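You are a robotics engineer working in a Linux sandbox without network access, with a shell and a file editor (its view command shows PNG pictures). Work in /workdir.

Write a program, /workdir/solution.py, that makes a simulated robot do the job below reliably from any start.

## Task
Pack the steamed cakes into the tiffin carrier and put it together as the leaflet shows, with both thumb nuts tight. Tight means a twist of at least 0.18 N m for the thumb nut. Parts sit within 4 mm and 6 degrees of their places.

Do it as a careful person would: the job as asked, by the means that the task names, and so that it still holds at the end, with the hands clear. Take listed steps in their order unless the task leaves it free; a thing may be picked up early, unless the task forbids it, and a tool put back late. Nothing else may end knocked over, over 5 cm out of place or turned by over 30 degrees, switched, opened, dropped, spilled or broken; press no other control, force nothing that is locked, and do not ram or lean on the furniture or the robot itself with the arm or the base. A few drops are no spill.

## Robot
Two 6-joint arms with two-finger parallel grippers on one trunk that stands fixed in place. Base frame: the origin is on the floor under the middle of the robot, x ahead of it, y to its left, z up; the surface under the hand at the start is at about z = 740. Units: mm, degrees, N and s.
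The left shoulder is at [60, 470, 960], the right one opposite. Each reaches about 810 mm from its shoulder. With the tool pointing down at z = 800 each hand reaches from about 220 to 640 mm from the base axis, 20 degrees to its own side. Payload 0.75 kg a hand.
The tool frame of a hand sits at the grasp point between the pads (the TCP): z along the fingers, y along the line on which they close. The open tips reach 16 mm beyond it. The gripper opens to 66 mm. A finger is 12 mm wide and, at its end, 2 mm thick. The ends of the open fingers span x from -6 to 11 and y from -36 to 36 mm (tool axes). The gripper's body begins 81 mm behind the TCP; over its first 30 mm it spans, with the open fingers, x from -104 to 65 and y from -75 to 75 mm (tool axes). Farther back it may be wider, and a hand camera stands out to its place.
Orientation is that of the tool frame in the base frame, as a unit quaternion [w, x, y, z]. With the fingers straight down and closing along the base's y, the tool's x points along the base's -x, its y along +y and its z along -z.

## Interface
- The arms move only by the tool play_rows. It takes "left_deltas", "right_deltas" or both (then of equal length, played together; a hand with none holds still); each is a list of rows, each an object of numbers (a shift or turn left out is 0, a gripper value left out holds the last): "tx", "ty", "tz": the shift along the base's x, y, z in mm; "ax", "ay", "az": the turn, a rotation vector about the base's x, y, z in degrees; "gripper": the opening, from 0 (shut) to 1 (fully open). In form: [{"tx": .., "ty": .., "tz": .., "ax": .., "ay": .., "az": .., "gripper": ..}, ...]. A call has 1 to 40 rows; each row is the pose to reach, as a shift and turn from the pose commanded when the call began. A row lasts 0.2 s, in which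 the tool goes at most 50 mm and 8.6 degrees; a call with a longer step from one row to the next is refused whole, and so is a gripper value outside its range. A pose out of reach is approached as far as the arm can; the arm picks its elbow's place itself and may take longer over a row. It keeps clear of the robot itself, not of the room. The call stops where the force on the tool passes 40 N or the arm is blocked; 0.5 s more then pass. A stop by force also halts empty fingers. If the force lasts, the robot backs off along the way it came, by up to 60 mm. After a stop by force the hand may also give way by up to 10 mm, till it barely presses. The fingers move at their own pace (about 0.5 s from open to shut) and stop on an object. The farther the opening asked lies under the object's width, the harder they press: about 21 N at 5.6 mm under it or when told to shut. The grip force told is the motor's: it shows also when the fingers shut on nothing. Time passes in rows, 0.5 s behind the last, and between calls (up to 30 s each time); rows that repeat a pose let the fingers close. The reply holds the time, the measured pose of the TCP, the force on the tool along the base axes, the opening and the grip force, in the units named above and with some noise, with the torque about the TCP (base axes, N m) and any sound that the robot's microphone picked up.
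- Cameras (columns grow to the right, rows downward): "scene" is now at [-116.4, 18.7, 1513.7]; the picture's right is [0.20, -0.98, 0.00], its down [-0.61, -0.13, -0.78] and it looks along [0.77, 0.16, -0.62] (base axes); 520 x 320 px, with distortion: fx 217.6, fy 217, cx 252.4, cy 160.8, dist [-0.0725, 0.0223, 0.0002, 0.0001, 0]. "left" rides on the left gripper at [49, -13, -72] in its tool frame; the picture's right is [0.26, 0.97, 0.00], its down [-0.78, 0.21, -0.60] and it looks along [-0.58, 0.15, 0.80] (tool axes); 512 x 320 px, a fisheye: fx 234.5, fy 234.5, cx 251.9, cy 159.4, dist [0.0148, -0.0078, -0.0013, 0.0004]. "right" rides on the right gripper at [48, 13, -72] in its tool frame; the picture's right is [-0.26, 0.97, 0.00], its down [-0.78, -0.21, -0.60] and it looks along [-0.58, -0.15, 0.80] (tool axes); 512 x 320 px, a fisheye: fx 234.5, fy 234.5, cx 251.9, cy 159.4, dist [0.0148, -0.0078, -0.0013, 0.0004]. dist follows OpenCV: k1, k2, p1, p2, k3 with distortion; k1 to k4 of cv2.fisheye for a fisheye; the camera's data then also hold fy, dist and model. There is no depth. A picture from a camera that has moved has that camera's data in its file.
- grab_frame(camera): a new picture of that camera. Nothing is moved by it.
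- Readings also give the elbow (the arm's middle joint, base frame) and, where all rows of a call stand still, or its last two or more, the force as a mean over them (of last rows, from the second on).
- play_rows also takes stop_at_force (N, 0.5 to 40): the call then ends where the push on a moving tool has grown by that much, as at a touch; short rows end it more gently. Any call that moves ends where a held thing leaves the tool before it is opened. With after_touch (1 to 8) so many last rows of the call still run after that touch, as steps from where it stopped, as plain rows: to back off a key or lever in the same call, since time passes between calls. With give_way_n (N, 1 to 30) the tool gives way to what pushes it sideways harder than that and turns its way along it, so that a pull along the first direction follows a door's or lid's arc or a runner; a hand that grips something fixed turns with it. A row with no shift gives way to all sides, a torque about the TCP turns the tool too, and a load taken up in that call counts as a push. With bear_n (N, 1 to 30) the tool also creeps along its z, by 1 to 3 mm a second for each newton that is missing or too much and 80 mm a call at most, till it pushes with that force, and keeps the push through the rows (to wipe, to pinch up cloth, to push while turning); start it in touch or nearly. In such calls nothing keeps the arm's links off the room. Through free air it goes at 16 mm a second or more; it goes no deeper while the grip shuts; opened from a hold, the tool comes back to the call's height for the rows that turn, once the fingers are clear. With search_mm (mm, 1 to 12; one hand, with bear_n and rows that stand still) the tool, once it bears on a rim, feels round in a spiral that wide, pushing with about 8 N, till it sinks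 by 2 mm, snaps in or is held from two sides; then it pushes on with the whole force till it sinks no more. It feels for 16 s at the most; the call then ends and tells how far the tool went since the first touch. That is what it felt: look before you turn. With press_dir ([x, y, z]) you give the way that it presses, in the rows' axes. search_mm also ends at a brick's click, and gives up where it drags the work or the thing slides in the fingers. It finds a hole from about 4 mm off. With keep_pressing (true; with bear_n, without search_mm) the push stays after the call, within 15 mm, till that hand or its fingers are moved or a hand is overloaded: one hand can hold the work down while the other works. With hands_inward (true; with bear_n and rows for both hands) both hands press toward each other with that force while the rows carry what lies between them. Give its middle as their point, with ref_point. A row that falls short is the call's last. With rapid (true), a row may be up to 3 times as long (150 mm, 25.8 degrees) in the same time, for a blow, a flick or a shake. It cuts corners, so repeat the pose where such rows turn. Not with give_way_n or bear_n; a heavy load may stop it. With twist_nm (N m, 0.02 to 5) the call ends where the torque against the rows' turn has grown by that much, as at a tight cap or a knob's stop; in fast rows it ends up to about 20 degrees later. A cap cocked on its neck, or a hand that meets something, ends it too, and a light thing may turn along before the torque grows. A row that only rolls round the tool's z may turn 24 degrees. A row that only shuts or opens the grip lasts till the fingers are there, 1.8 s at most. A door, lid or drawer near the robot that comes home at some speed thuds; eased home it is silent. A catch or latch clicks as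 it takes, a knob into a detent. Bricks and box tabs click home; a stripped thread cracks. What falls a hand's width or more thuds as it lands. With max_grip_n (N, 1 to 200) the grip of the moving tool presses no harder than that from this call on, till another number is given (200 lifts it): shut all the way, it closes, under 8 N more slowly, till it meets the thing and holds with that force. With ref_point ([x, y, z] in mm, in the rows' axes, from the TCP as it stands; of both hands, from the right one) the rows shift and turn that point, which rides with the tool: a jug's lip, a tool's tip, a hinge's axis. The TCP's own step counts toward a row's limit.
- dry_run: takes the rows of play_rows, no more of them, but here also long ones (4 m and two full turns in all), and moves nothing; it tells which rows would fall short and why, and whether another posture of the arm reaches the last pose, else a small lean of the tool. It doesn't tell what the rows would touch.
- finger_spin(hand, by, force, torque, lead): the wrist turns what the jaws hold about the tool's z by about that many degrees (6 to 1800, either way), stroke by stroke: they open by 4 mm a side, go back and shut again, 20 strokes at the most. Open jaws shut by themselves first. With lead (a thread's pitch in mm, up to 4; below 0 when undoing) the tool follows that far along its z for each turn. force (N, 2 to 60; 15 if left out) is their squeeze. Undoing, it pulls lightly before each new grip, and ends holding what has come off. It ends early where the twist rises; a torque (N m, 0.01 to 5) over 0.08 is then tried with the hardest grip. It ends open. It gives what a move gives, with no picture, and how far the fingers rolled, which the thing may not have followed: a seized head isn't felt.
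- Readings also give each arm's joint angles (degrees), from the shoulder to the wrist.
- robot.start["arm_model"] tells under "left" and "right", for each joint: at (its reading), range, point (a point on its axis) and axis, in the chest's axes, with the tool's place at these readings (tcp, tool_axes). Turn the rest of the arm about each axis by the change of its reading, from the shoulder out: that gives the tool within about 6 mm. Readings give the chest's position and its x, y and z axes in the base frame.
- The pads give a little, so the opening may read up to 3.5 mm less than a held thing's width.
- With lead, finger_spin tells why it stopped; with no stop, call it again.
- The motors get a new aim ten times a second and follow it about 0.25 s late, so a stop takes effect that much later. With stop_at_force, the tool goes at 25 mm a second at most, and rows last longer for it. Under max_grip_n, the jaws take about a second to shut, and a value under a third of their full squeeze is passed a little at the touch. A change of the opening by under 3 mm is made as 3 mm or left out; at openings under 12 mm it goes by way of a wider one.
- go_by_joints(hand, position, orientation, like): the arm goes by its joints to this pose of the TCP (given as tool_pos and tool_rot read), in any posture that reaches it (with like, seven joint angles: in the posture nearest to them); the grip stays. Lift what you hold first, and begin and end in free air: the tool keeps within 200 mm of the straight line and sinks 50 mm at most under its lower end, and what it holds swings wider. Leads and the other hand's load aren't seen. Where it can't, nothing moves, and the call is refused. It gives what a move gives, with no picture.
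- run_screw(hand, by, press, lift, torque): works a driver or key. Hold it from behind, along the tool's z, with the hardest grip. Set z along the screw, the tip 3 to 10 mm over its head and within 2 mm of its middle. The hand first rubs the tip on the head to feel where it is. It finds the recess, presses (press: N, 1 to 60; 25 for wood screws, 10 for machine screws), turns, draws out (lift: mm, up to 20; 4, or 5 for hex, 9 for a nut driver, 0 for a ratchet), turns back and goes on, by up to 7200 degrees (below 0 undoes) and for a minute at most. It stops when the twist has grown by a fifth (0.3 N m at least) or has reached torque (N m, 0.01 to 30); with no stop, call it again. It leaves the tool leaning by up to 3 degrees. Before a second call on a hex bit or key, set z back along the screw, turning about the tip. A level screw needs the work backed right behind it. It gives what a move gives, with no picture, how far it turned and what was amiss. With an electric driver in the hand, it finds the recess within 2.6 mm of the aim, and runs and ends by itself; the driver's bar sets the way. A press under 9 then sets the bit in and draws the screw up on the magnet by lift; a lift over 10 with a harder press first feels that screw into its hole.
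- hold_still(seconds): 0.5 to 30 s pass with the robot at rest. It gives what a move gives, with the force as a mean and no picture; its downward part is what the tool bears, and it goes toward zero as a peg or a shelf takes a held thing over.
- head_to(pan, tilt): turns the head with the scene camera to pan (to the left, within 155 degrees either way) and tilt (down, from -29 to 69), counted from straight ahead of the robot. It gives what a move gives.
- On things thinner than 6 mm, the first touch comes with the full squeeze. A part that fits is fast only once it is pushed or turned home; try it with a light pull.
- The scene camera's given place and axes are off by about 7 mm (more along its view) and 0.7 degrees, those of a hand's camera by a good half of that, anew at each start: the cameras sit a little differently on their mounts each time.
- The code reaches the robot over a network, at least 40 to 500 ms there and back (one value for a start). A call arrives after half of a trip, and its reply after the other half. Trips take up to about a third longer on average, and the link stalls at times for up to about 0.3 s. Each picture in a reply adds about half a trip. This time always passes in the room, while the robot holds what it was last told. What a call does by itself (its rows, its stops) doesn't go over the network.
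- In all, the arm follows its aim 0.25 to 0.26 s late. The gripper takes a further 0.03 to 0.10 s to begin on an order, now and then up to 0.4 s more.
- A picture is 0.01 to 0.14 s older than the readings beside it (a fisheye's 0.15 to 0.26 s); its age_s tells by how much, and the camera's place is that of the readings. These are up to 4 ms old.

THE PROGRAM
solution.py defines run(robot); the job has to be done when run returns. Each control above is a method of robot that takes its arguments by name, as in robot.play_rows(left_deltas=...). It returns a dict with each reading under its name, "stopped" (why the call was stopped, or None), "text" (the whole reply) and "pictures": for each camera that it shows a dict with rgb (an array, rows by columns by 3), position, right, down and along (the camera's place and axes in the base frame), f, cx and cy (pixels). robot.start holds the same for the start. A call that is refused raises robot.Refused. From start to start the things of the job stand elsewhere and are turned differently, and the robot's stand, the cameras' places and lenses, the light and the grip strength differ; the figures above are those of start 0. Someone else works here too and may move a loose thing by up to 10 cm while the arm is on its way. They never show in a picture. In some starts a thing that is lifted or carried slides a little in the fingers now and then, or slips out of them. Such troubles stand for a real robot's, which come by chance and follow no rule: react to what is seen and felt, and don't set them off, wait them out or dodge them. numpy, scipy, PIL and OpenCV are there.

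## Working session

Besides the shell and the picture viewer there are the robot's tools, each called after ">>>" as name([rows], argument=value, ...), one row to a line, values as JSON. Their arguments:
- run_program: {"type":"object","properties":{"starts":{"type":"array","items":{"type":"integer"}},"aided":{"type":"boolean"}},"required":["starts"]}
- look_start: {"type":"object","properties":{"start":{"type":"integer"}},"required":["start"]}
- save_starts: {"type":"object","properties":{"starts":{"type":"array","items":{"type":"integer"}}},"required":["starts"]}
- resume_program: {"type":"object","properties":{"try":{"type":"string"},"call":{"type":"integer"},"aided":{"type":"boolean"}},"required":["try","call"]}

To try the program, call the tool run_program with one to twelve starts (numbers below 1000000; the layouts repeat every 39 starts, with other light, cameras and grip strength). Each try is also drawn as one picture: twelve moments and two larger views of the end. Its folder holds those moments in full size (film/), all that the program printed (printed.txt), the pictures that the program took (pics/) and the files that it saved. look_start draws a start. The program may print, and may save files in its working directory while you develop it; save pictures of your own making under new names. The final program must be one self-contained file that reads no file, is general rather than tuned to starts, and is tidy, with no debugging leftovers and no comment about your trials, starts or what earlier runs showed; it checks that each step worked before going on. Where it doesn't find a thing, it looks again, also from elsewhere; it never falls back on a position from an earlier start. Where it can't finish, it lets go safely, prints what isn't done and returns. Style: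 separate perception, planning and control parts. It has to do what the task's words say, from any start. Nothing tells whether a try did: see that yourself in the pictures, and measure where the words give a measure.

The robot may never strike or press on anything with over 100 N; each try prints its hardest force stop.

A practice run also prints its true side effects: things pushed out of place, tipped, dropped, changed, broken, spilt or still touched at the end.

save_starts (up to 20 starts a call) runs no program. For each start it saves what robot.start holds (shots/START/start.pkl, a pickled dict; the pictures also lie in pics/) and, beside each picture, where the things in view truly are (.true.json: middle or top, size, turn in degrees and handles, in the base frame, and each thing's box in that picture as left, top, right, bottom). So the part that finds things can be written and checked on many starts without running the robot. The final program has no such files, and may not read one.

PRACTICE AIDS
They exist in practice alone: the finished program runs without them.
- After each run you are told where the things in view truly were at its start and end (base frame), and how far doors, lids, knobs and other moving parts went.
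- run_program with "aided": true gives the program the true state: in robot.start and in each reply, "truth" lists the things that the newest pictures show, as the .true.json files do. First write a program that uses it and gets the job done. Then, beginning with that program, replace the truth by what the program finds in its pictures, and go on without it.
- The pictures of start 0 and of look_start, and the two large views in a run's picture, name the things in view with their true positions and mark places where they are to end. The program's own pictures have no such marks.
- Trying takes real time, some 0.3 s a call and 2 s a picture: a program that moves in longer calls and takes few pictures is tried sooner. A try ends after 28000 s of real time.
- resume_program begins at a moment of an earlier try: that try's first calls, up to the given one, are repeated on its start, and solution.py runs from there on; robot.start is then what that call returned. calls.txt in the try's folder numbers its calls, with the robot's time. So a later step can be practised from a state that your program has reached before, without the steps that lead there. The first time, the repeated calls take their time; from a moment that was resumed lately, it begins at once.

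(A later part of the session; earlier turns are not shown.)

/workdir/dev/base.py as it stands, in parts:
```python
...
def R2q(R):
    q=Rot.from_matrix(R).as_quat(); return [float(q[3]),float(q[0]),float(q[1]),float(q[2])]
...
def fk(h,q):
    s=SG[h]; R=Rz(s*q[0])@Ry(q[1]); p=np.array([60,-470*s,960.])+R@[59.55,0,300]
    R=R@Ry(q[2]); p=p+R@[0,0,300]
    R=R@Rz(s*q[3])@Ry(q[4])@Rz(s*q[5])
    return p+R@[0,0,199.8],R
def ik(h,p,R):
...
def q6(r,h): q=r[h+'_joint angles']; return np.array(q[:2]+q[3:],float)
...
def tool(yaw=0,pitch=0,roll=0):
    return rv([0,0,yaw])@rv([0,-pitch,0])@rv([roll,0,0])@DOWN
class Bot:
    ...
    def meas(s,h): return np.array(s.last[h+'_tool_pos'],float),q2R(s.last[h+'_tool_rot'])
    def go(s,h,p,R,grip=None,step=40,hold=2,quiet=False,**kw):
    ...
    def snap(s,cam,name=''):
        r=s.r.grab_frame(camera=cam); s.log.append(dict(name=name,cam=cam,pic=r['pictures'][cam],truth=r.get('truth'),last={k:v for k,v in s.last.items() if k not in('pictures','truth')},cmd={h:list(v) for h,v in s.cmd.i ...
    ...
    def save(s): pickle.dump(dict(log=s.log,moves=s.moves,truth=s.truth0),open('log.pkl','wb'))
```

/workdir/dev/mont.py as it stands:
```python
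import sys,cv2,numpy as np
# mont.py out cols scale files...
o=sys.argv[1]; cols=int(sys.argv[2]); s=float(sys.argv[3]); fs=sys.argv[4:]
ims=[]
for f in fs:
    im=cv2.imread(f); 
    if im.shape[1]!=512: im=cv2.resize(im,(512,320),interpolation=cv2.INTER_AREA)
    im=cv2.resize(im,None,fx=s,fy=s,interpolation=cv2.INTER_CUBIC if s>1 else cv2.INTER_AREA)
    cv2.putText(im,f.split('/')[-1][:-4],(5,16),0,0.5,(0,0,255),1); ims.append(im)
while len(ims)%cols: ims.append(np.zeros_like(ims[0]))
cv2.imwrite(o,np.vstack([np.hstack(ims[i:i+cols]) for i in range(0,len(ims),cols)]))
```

View /workdir/v/a.png

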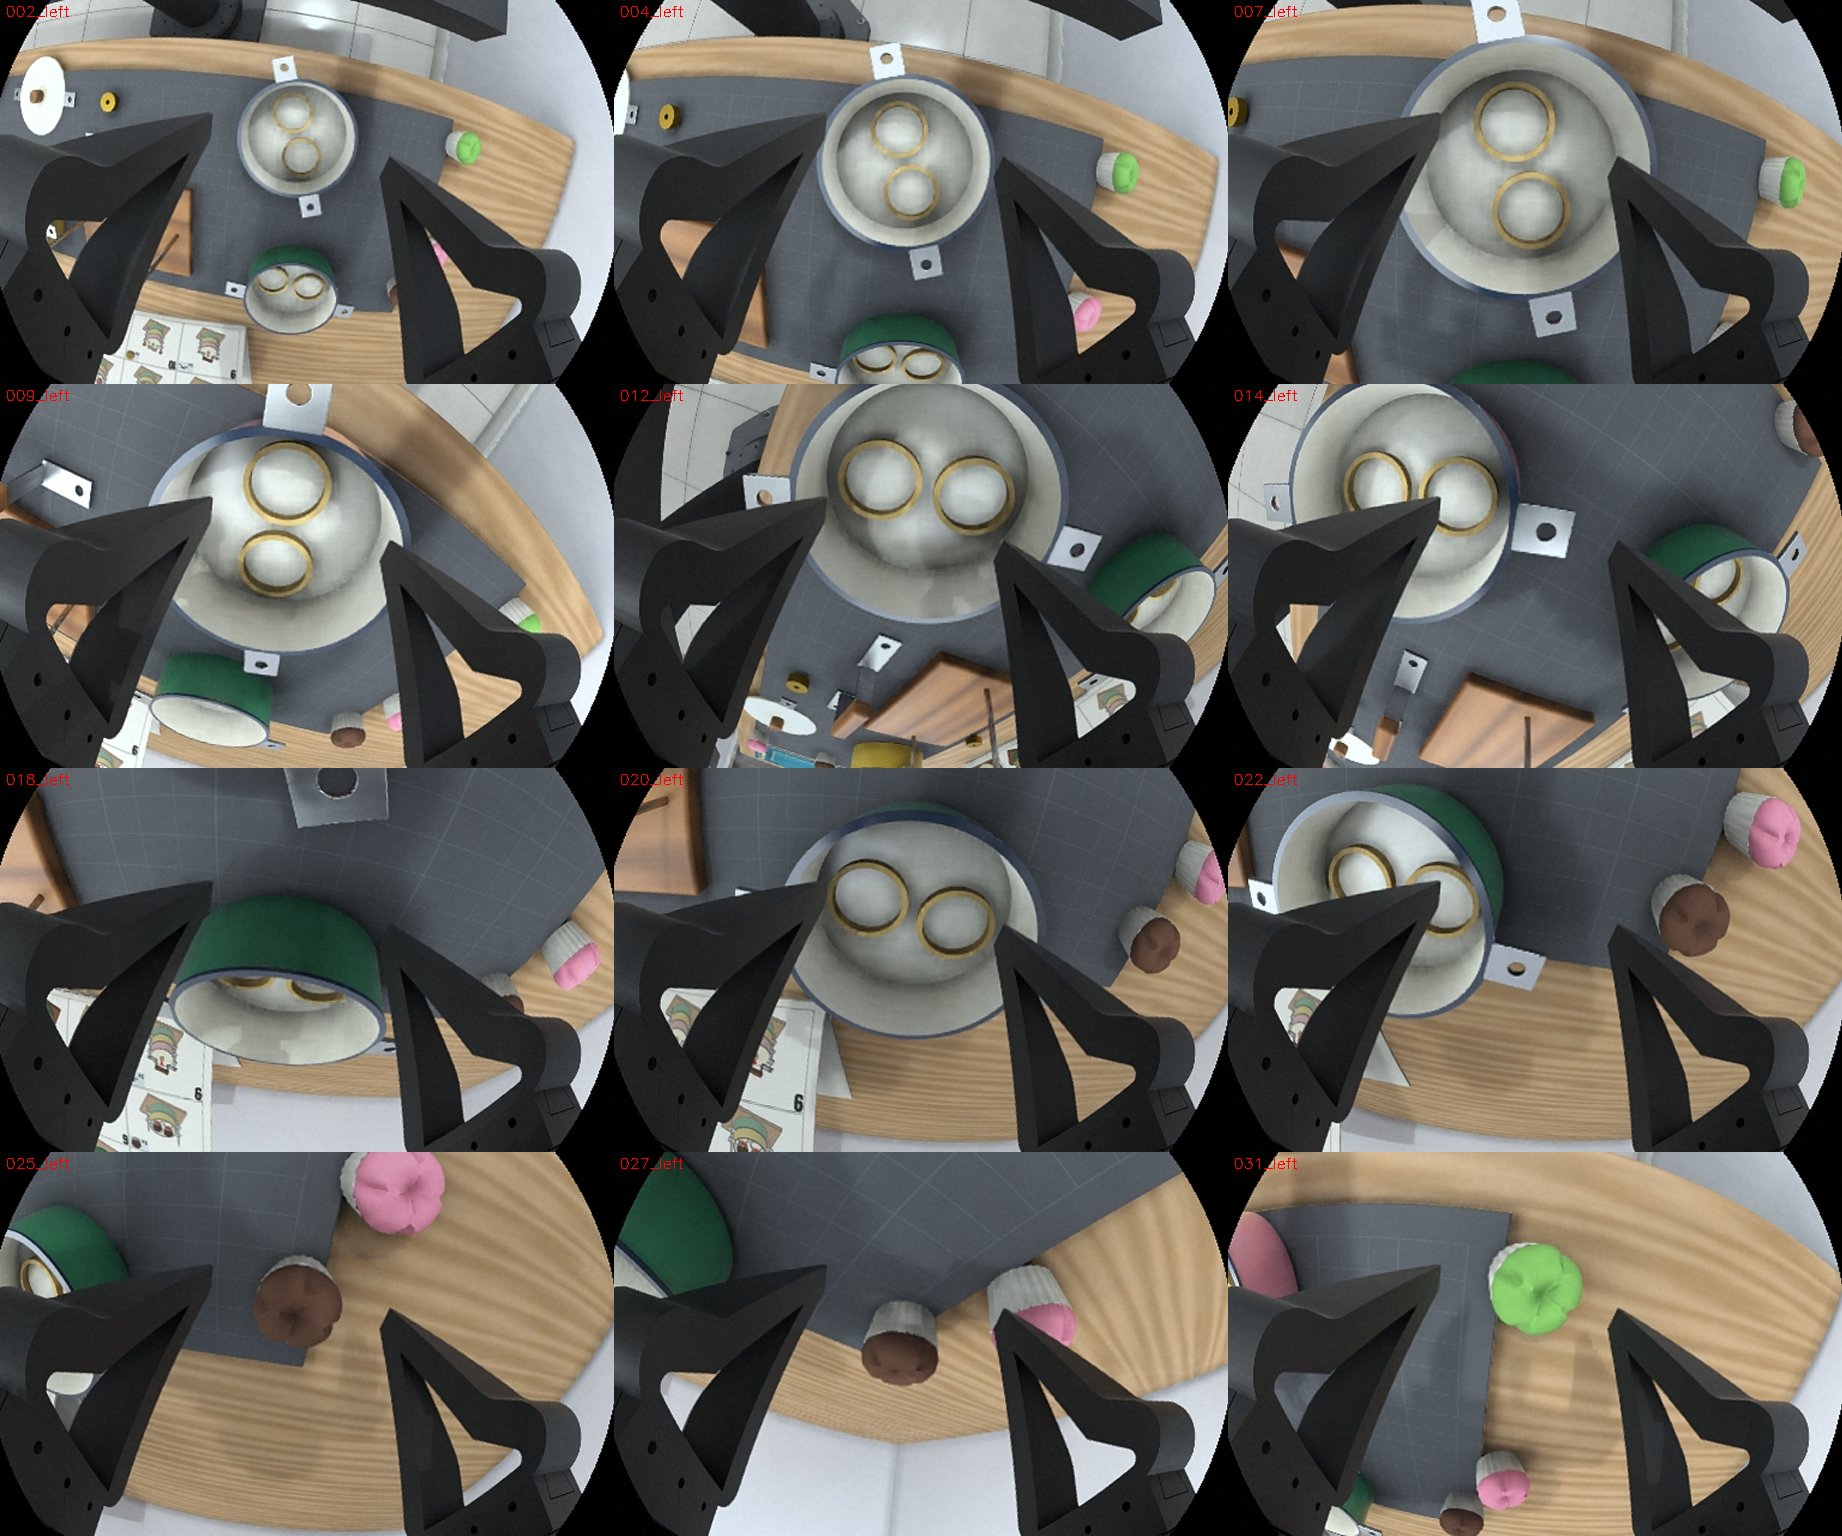

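View /workdir/v/b.png

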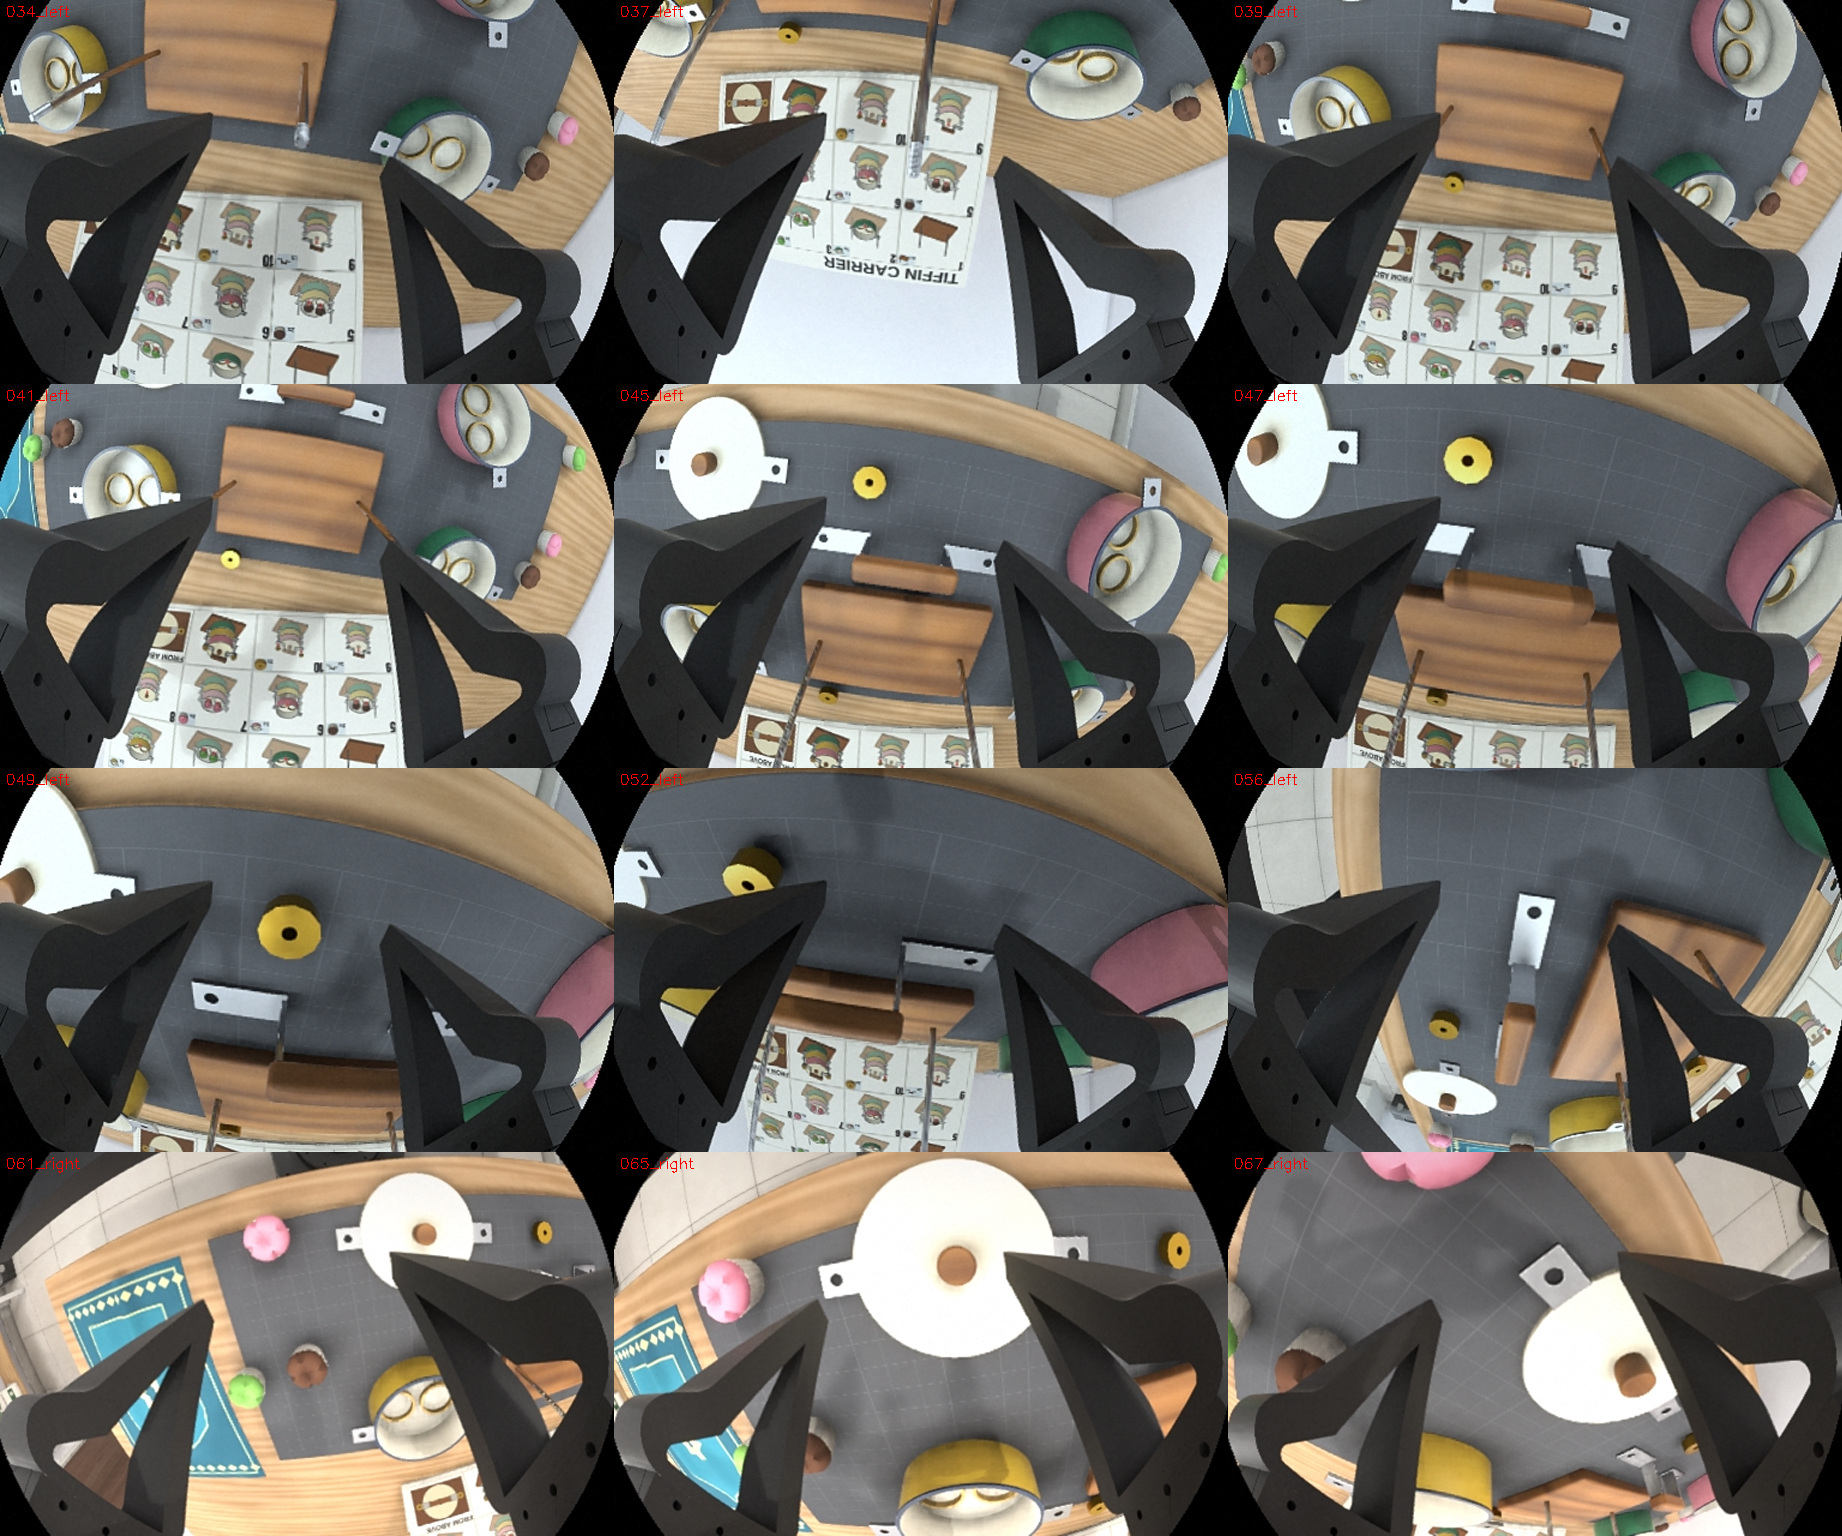

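View /workdir/v/c.png

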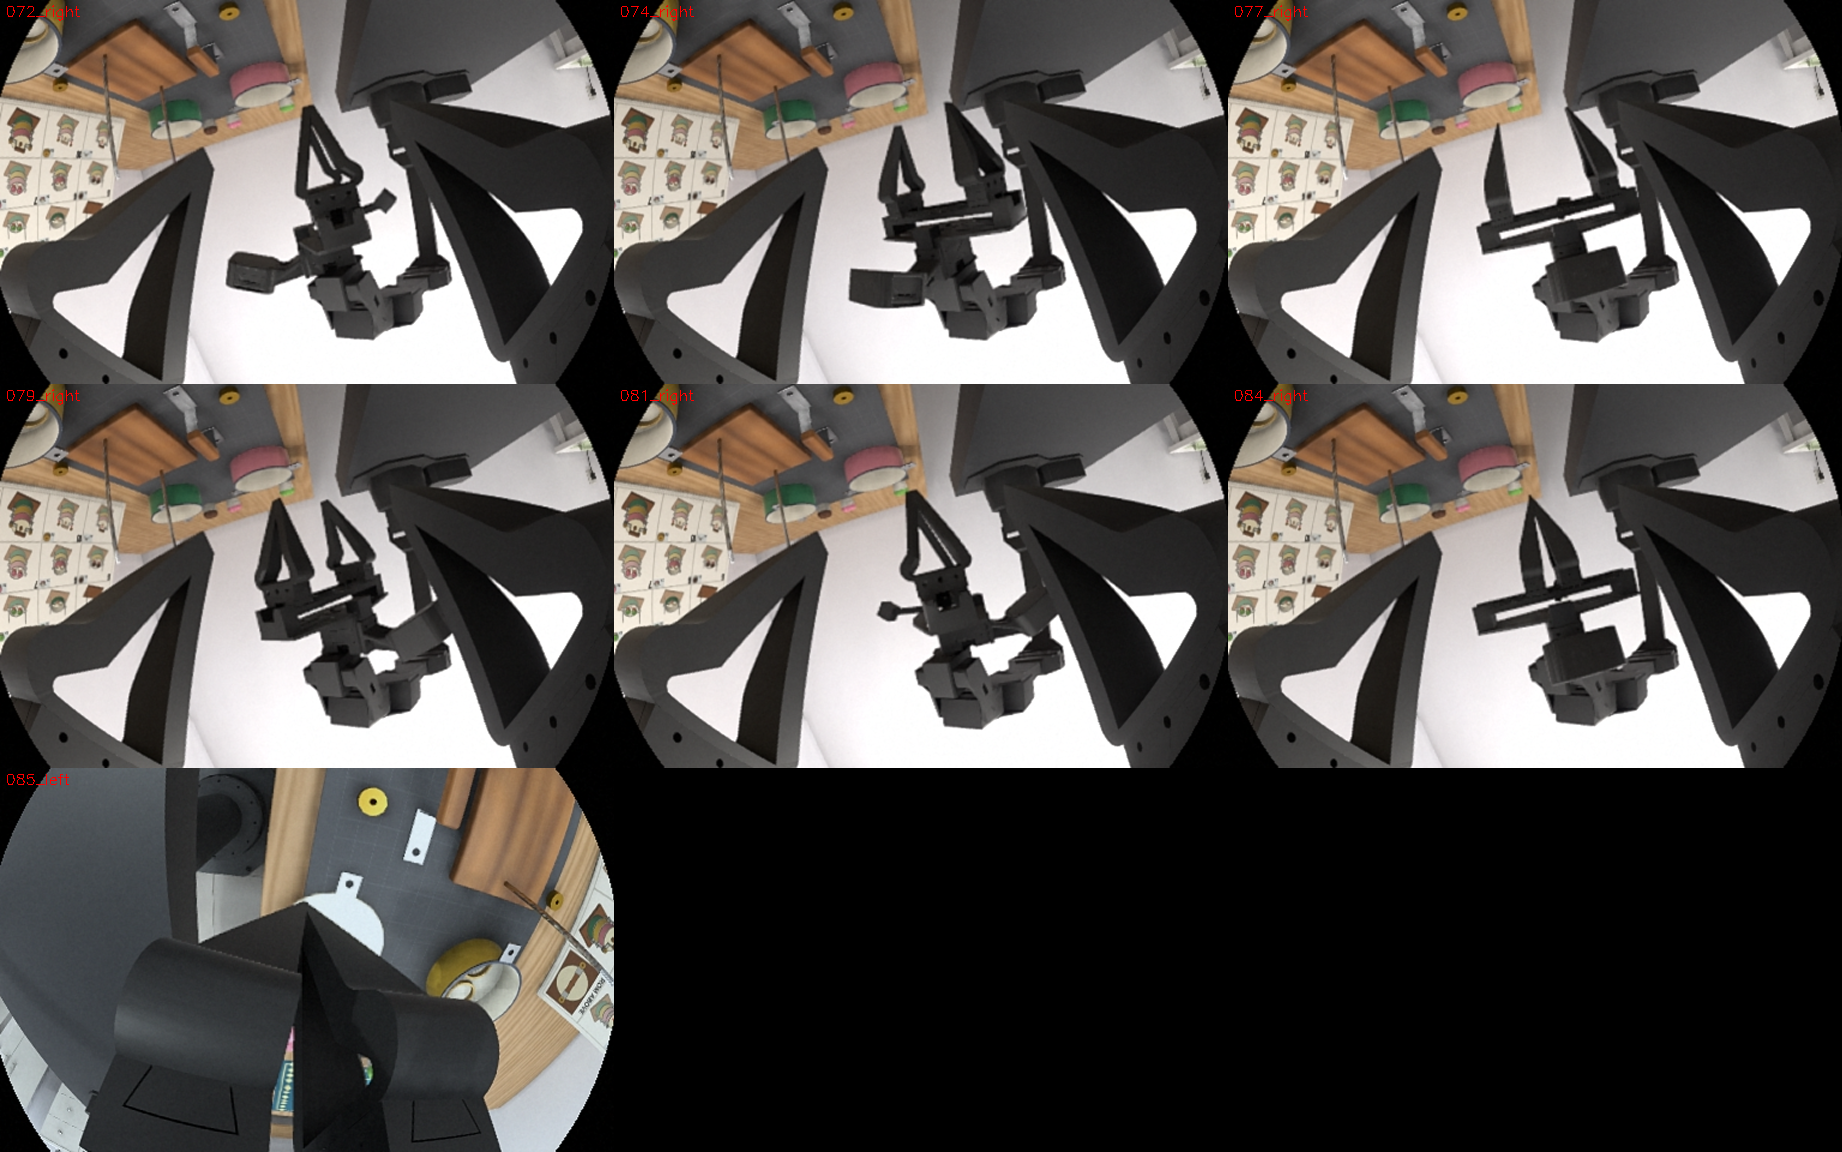

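```bash
cd /workdir; cat dev/base.py > solution.py; cat >> solution.py <<'E'
def run(robot):
    b=Bot(robot); L='left'; Rr='right'
    p=np.array([400,250,1000.]); R=tool(0,-15)
    r=robot.go_by_joints(hand=L,position=list(p),orientation=R2q(R)); b.last=r; b.cmd[L]=[p,R]
    q0=ik(L,p,R); print('gbj',np.round(q6(r,L)-q0,2),r['left_tool_pos'])
    r=robot.hold_still(seconds=5); print('hold',np.round(q6(r,L)-q0,2),r['left_tool_pos'])
    seq=list(np.arange(0.4,3.3,0.4))+list(np.arange(2.8,-3.3,-0.4))+list(np.arange(-2.8,0.1,0.4))
    for i,d in enumerate(seq):
        q=q0+d*np.array([1,1,-1,1,1,1]); pp,RR=fk(L,q)
        b.go(L,pp,RR,quiet=True,hold=1)
        qm=ik(L,*b.meas(L))
        print(f'{d:5.1f}',np.round((qm-q0)*[1,1,-1,1,1,1],2),np.round((q6(b.last,L)-qm),1),b.last['left_ft_force'])
        if i%2==1: b.snap(L,'sweep')
    r=robot.hold_still(seconds=10); b.last=r;print('hold',np.round((ik(L,*b.meas(L))-q0)*[1,1,-1,1,1,1],2))
    for h,y,yaw in((L,330,10),(Rr,-330,-10)):
        b.go(h,[480,y,1150],tool(yaw,65))
        for g in (1,0.75,0.5,0.25,0):
            b.go(h,[480,y,1150],tool(yaw,65),grip=g,hold=4); b.snap(h,'fingers')
    b.save()
E
```

```text
(no output)
```

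>>> run_program(starts=[15], aided=true)

```text
start 15: the program ran to its end; ended at 78 s after 73 calls; force stops 0; side effects: none; picture: runs/006_start15/film.png
truly, at the start (base frame, mm): tiffin frame middle [500.0, 185.0, 842.0], turned -90.0 degrees; green tiffin pan middle [555.0, 426.0, 774.0], turned 84.0 degrees; green steamed cake middle [318.0, 621.0, 764.0], turned 63.0 degrees; green steamed cake middle [458.0, -233.0, 768.0], turned -115.0 degrees; yellow tiffin pan middle [525.0, -33.0, 774.0], turned -90.0 degrees; brown steamed cake middle [543.0, 592.0, 768.0], turned 78.0 degrees; brown steamed cake middle [441.0, -157.0, 768.0], turned -168.0 degrees; pink tiffin pan middle [346.0, 402.0, 774.0], turned -160.0 degrees; pink steamed cake middle [478.0, 624.0, 763.0], turned -81.0 degrees; pink steamed cake middle [300.0, -166.0, 768.0], turned 113.0 degrees; tiffin cover middle [323.0, -15.0, 760.0], turned 86.0 degrees; carrying handle middle [387.0, 185.0, 778.0], turned -90.0 degrees; thumb nut middle [603.0, 113.0, 756.0], turned -159.0 degrees; thumb nut middle [330.0, 147.0, 756.0], turned -90.0 degrees; black work board middle [445.0, 185.0, 744.0], turned -90.0 degrees; prayer mat middle [470.0, -395.0, 742.0], its own corners [[292.0, -277.0, 741.0], [292.0, -516.0, 741.0], [649.0, -519.0, 741.0], [649.0, -271.0, 741.0]], 100% lying open
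truly, at the end (base frame, mm): tiffin frame middle [500.0, 185.0, 842.0], turned -90.0 degrees; green tiffin pan middle [555.0, 426.0, 774.0], turned 84.0 degrees; green steamed cake middle [318.0, 621.0, 764.0], turned 63.0 degrees; green steamed cake middle [458.0, -233.0, 768.0], turned -115.0 degrees; yellow tiffin pan middle [525.0, -33.0, 774.0], turned -90.0 degrees; brown steamed cake middle [543.0, 592.0, 768.0], turned 78.0 degrees; brown steamed cake middle [441.0, -157.0, 768.0], turned -168.0 degrees; pink tiffin pan middle [346.0, 402.0, 774.0], turned -160.0 degrees; pink steamed cake middle [478.0, 624.0, 763.0], turned -81.0 degrees; pink steamed cake middle [300.0, -166.0, 768.0], turned 113.0 degrees; tiffin cover middle [323.0, -15.0, 760.0], turned 86.0 degrees; carrying handle middle [387.0, 185.0, 778.0], turned -90.0 degrees; thumb nut middle [330.0, 147.0, 756.0], turned -90.0 degrees; prayer mat middle [470.0, -395.0, 742.0], its own corners [[292.0, -277.0, 741.0], [292.0, -516.0, 741.0], [649.0, -519.0, 741.0], [649.0, -271.0, 741.0]], 100% lying open; black work board middle [445.0, 185.0, 744.0], turned -90.0 degrees
.   0.1  0. ] [7.9, -4.6, 1.4]
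 -2.8 [-2.51 -1.3  -3.17 -2.57 -2.96 -2.61] [-0.   0.   0.   0.   0.1 -0. ] [7.4, -5.4, 0.9]
 -3.2 [-3.06 -1.63 -3.57 -3.09 -3.3  -3.15] [ 0.   0.1 -0.   0.1  0.   0. ] [7.5, -4.0, 1.8]
 -2.8 [-3.11 -1.68 -3.61 -2.7  -2.98 -3.2 ] [ 0.1  0.  -0.  -0.   0.1  0. ] [0.6, 1.0, -2.2]
 -2.4 [-2.58 -1.72 -3.64 -2.73 -2.79 -2.67] [-0.   0.  -0.1  0.   0.1 -0.1] [-2.0, 2.1, -2.1]
 -2.0 [-2.3  -1.52 -2.85 -2.15 -1.98 -2.23] [-0.  -0.1  0.   0.  -0.  -0.1] [-7.3, 4.6, -3.3]
 -1.6 [-1.81 -1.44 -2.8  -1.9  -2.   -1.86] [-0.   0.1 -0.   0.1  0.1 -0.1] [-6.6, 5.2, -2.1]
 -1.2 [-1.65 -0.97 -2.25 -1.34 -1.42 -1.69] [ 0.  -0.   0.   0.1  0.  -0.1] [-6.4, 3.7, -2.1]
 -0.8 [-1.17 -0.49 -1.94 -0.95 -0.87 -1.19] [-0.   0.  -0.1  0.   0.1 -0.1] [-7.5, 5.7, -3.2]
 -0.4 [-0.68 -0.14 -1.49 -0.62 -0.69 -0.69] [ 0.1 -0.  -0.  -0.   0.1 -0.1] [-6.6, 4.5, -2.7]
 -0.0 [-0.49  0.09 -1.33 -0.1  -0.37 -0.49] [-0.   0.  -0.1  0.1  0.1 -0.1] [-7.3, 4.6, -2.0]
hold [-0.37  0.28 -1.01  0.02 -0.3  -0.47]
left [ 480.  330. 1150.] q [ 35. -12. 108. -61.  47.  74.] e [ 2.2  0.2 -9.7] dq [-0.3  1.   0.2  0.6  0.2 -0.5]  gap 66.0
left [ 480.  330. 1150.] q [ 35. -12. 108. -61.  47.  74.] e [ 2.1  0.2 -9.8] dq [-0.3  1.   0.2  0.6  0.1 -0.5]  gap 66.0
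left [ 480.  330. 1150.] q [ 35. -12. 108. -61.  47.  74.] e [  1.    0.3 -10.2] dq [-0.1  0.9  0.3  0.5  0.6 -0.4]  gap 50.0
left [ 480.  330. 1150.] q [ 35. -12. 108. -61.  47.  74.] e [  1.3  -1.  -10. ] dq [-0.1  0.9  0.3  0.5  0.2 -0.4]  gap 33.0
left [ 480.  330. 1150.] q [ 35. -12. 108. -61.  47.  74.] e [  0.9  -0.1 -10.1] dq [-0.1  0.9  0.3  0.4  0.5 -0.4]  gap 17.0
left [ 480.  330. 1150.] q [ 35. -12. 108. -61.  47.  74.] e [ 1.  -0.6 -9.9] dq [-0.1  0.9  0.4  0.4  0.3 -0.3]  gap 0.0
right [ 480. -330. 1150.] q [ 35. -12. 108. -61.  47.  74.] e [ 2.   4.7 -3. ] dq [ 0.   0.6 -0.4  1.  -0.6 -1.5]  gap 66.0
right [ 480. -330. 1150.] q [ 35. -12. 108. -61.  47.  74.] e [ 1.9  4.5 -3.1] dq [ 0.   0.5 -0.2  0.8 -0.8 -1.4]  gap 66.0
right [ 480. -330. 1150.] q [ 35. -12. 108. -61.  47.  74.] e [ 1.7  4.4 -2.9] dq [-0.1  0.4 -0.2  0.8 -0.9 -1.4]  gap 50.0
right [ 480. -330. 1150.] q [ 35. -12. 108. -61.  47.  74.] e [ 1.6  4.6 -3.2] dq [-0.1  0.4 -0.   0.8 -1.  -1.4]  gap 33.0
right [ 480. -330. 1150.] q [ 35. -12. 108. -61.  47.  74.] e [ 0.9  4.  -4.3] dq [-0.1  0.4 -0.   1.2 -0.7 -1.4]  gap 16.0
right [ 480. -330. 1150.] q [ 35. -12. 108. -61.  47.  74.] e [ 0.7  4.  -4.4] dq [-0.1  0.3 -0.   1.3 -0.8 -1.6]  gap 0.0
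```

```bash
cd /workdir; R=$(ls -d runs/* | tail -1); echo $R; head -40 $R/printed.txt; python3 dev/mont.py v/a.png 3 1 $(ls $R/pics/*.png | tail -10 | sed -n '1p;3p;5p;6p;8p;10p')
```

```text
runs/006_start15
gbj [ 0.08  0.43  0.97 -0.23 -0.19  0.35] [397.7, 251.3, 992.8]
hold [ 0.08  0.53  0.77 -0.13 -0.19  0.25] [398.0, 250.8, 992.9]
  0.4 [ 0.11  0.8  -0.62  0.26  0.08  0.36] [-0.   0.   0.   0.1  0.  -0.1] [-8.2, 4.4, -2.2]
  0.8 [0.51 1.53 0.25 0.63 0.95 0.49] [-0.  -0.   0.  -0.1 -0.  -0. ] [-2.1, 2.3, 0.0]
  1.2 [1.03 1.48 0.15 0.85 0.79 0.88] [ 0.   0.  -0.1  0.   0.1  0.1] [-4.9, 3.6, -1.7]
  1.6 [1.37 1.87 0.28 1.48 0.97 1.21] [ 0. -0. -0. -0.  0.  0.] [-6.5, 4.2, -2.2]
  2.0 [1.81 2.43 1.07 1.69 1.89 1.86] [-0.  -0.   0.  -0.   0.  -0.1] [-7.1, 5.0, -2.9]
  2.4 [2.07 2.76 1.31 2.21 2.04 2.13] [ 0.  -0.   0.1  0.1 -0.  -0.1] [-6.5, 4.6, -2.5]
  2.8 [2.56 3.29 1.93 2.53 2.75 2.69] [ 0.   0.  -0.   0.   0.1 -0. ] [-7.6, 5.6, -2.2]
  3.2 [2.85 3.68 2.32 3.13 3.08 3.02] [ 0.  -0.1  0.1  0.   0.  -0.1] [-8.6, 5.5, -1.6]
  2.8 [2.83 3.64 2.33 2.9  3.   3.  ] [ 0.  -0.  -0.   0.1  0.  -0.1] [-5.2, 2.8, -1.2]
  2.4 [2.65 3.61 2.26 2.46 2.38 2.75] [ 0.   0.  -0.1  0.   0.  -0. ] [3.4, -2.5, 2.0]
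  2.0 [2.31 3.48 1.62 1.97 1.78 2.31] [-0.   0.  -0.  -0.   0.  -0.2] [6.1, -4.4, 0.9]
  1.6 [2.01 3.38 1.62 1.51 1.73 2.02] [-0.   0.  -0.   0.1  0.1 -0.1] [7.5, -6.1, 0.4]
  1.2 [1.53 2.85 1.06 1.27 1.18 1.49] [-0.1 -0.   0.   0.1 -0.1 -0.1] [8.6, -6.4, 2.0]
  0.8 [1.2  2.59 0.72 0.9  0.89 1.13] [-0.   0.   0.1  0.1  0.  -0.1] [7.8, -5.2, 0.7]
  0.4 [0.69 2.45 0.66 0.47 0.82 0.51] [-0.  -0.   0.  -0.   0.1  0. ] [8.2, -5.4, 1.2]
  0.0 [0.27 1.79 0.05 0.07 0.15 0.17] [ 0.   0.  -0.1 -0.   0.1 -0. ] [7.9, -5.2, 1.4]
 -0.4 [ 0.02  1.32 -0.37 -0.38 -0.23 -0.1 ] [-0.   0.1 -0.1  0.   0.1 -0. ] [7.8, -4.6, 0.6]
 -0.8 [-0.37  1.23 -0.46 -0.69 -0.31 -0.49] [ 0.1 -0.1  0.1 -0.  -0.1  0. ] [8.4, -4.7, 1.2]
 -1.2 [-0.71  0.51 -1.33 -1.27 -1.08 -0.98] [-0.   0.  -0.1  0.   0.1 -0.1] [8.6, -6.4, 1.1]
 -1.6 [-1.26  0.06 -1.78 -1.7  -1.39 -1.31] [-0.1 -0.   0.1  0.1  0.  -0. ] [7.5, -4.4, 0.5]
 -2.0 [-1.87 -0.52 -2.3  -1.69 -2.01 -1.83] [ 0.   0.1 -0.  -0.   0.  -0.1] [8.1, -5.7, 1.3]
 -2.4 [-1.98 -0.97 -2.78 -2.35 -2.72 -2.07] [-0.   0.  -0.   0.   0.1  0. ] [7.9, -4.6, 1.4]
 -2.8 [-2.51 -1.3  -3.17 -2.57 -2.96 -2.61] [-0.   0.   0.   0.   0.1 -0. ] [7.4, -5.4, 0.9]
 -3.2 [-3.06 -1.63 -3.57 -3.09 -3.3  -3.15] [ 0.   0.1 -0.   0.1  0.   0. ] [7.5, -4.0, 1.8]
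 -2.8 [-3.11 -1.68 -3.61 -2.7  -2.98 -3.2 ] [ 0.1  0.  -0.  -0.   0.1  0. ] [0.6, 1.0, -2.2]
 -2.4 [-2.58 -1.72 -3.64 -2.73 -2.79 -2.67] [-0.   0.  -0.1  0.   0.1 -0.1] [-2.0, 2.1, -2.1]
 -2.0 [-2.3  -1.52 -2.85 -2.15 -1.98 -2.23] [-0.  -0.1  0.   0.  -0.  -0.1] [-7.3, 4.6, -3.3]
 -1.6 [-1.81 -1.44 -2.8  -1.9  -2.   -1.86] [-0.   0.1 -0.   0.1  0.1 -0.1] [-6.6, 5.2, -2.1]
 -1.2 [-1.65 -0.97 -2.25 -1.34 -1.42 -1.69] [ 0.  -0.   0.   0.1  0.  -0.1] [-6.4, 3.7, -2.1]
 -0.8 [-1.17 -0.49 -1.94 -0.95 -0.87 -1.19] [-0.   0.  -0.1  0.   0.1 -0.1] [-7.5, 5.7, -3.2]
 -0.4 [-0.68 -0.14 -1.49 -0.62 -0.69 -0.69] [ 0.1 -0.  -0.  -0.   0.1 -0.1] [-6.6, 4.5, -2.7]
 -0.0 [-0.49  0.09 -1.33 -0.1  -0.37 -0.49] [-0.   0.  -0.1  0.1  0.1 -0.1] [-7.3, 4.6, -2.0]
hold [-0.37  0.28 -1.01  0.02 -0.3  -0.47]
left [ 480.  330. 1150.] q [ 35. -12. 108. -61.  47.  74.] e [ 2.2  0.2 -9.7] dq [-0.3  1.   0.2  0.6  0.2 -0.5]  gap 66.0
left [ 480.  330. 1150.] q [ 35. -12. 108. -61.  47.  74.] e [ 2.1  0.2 -9.8] dq [-0.3  1.   0.2  0.6  0.1 -0.5]  gap 66.0
left [ 480.  330. 1150.] q [ 35. -12. 108. -61.  47.  74.] e [  1.    0.3 -10.2] dq [-0.1  0.9  0.3  0.5  0.6 -0.4]  gap 50.0
left [ 480.  330. 1150.] q [ 35. -12. 108. -61.  47.  74.] e [  1.3  -1.  -10. ] dq [-0.1  0.9  0.3  0.5  0.2 -0.4]  gap 33.0
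left [ 480.  330. 1150.] q [ 35. -12. 108. -61.  47.  74.] e [  0.9  -0.1 -10.1] dq [-0.1  0.9  0.3  0.4  0.5 -0.4]  gap 17.0
```

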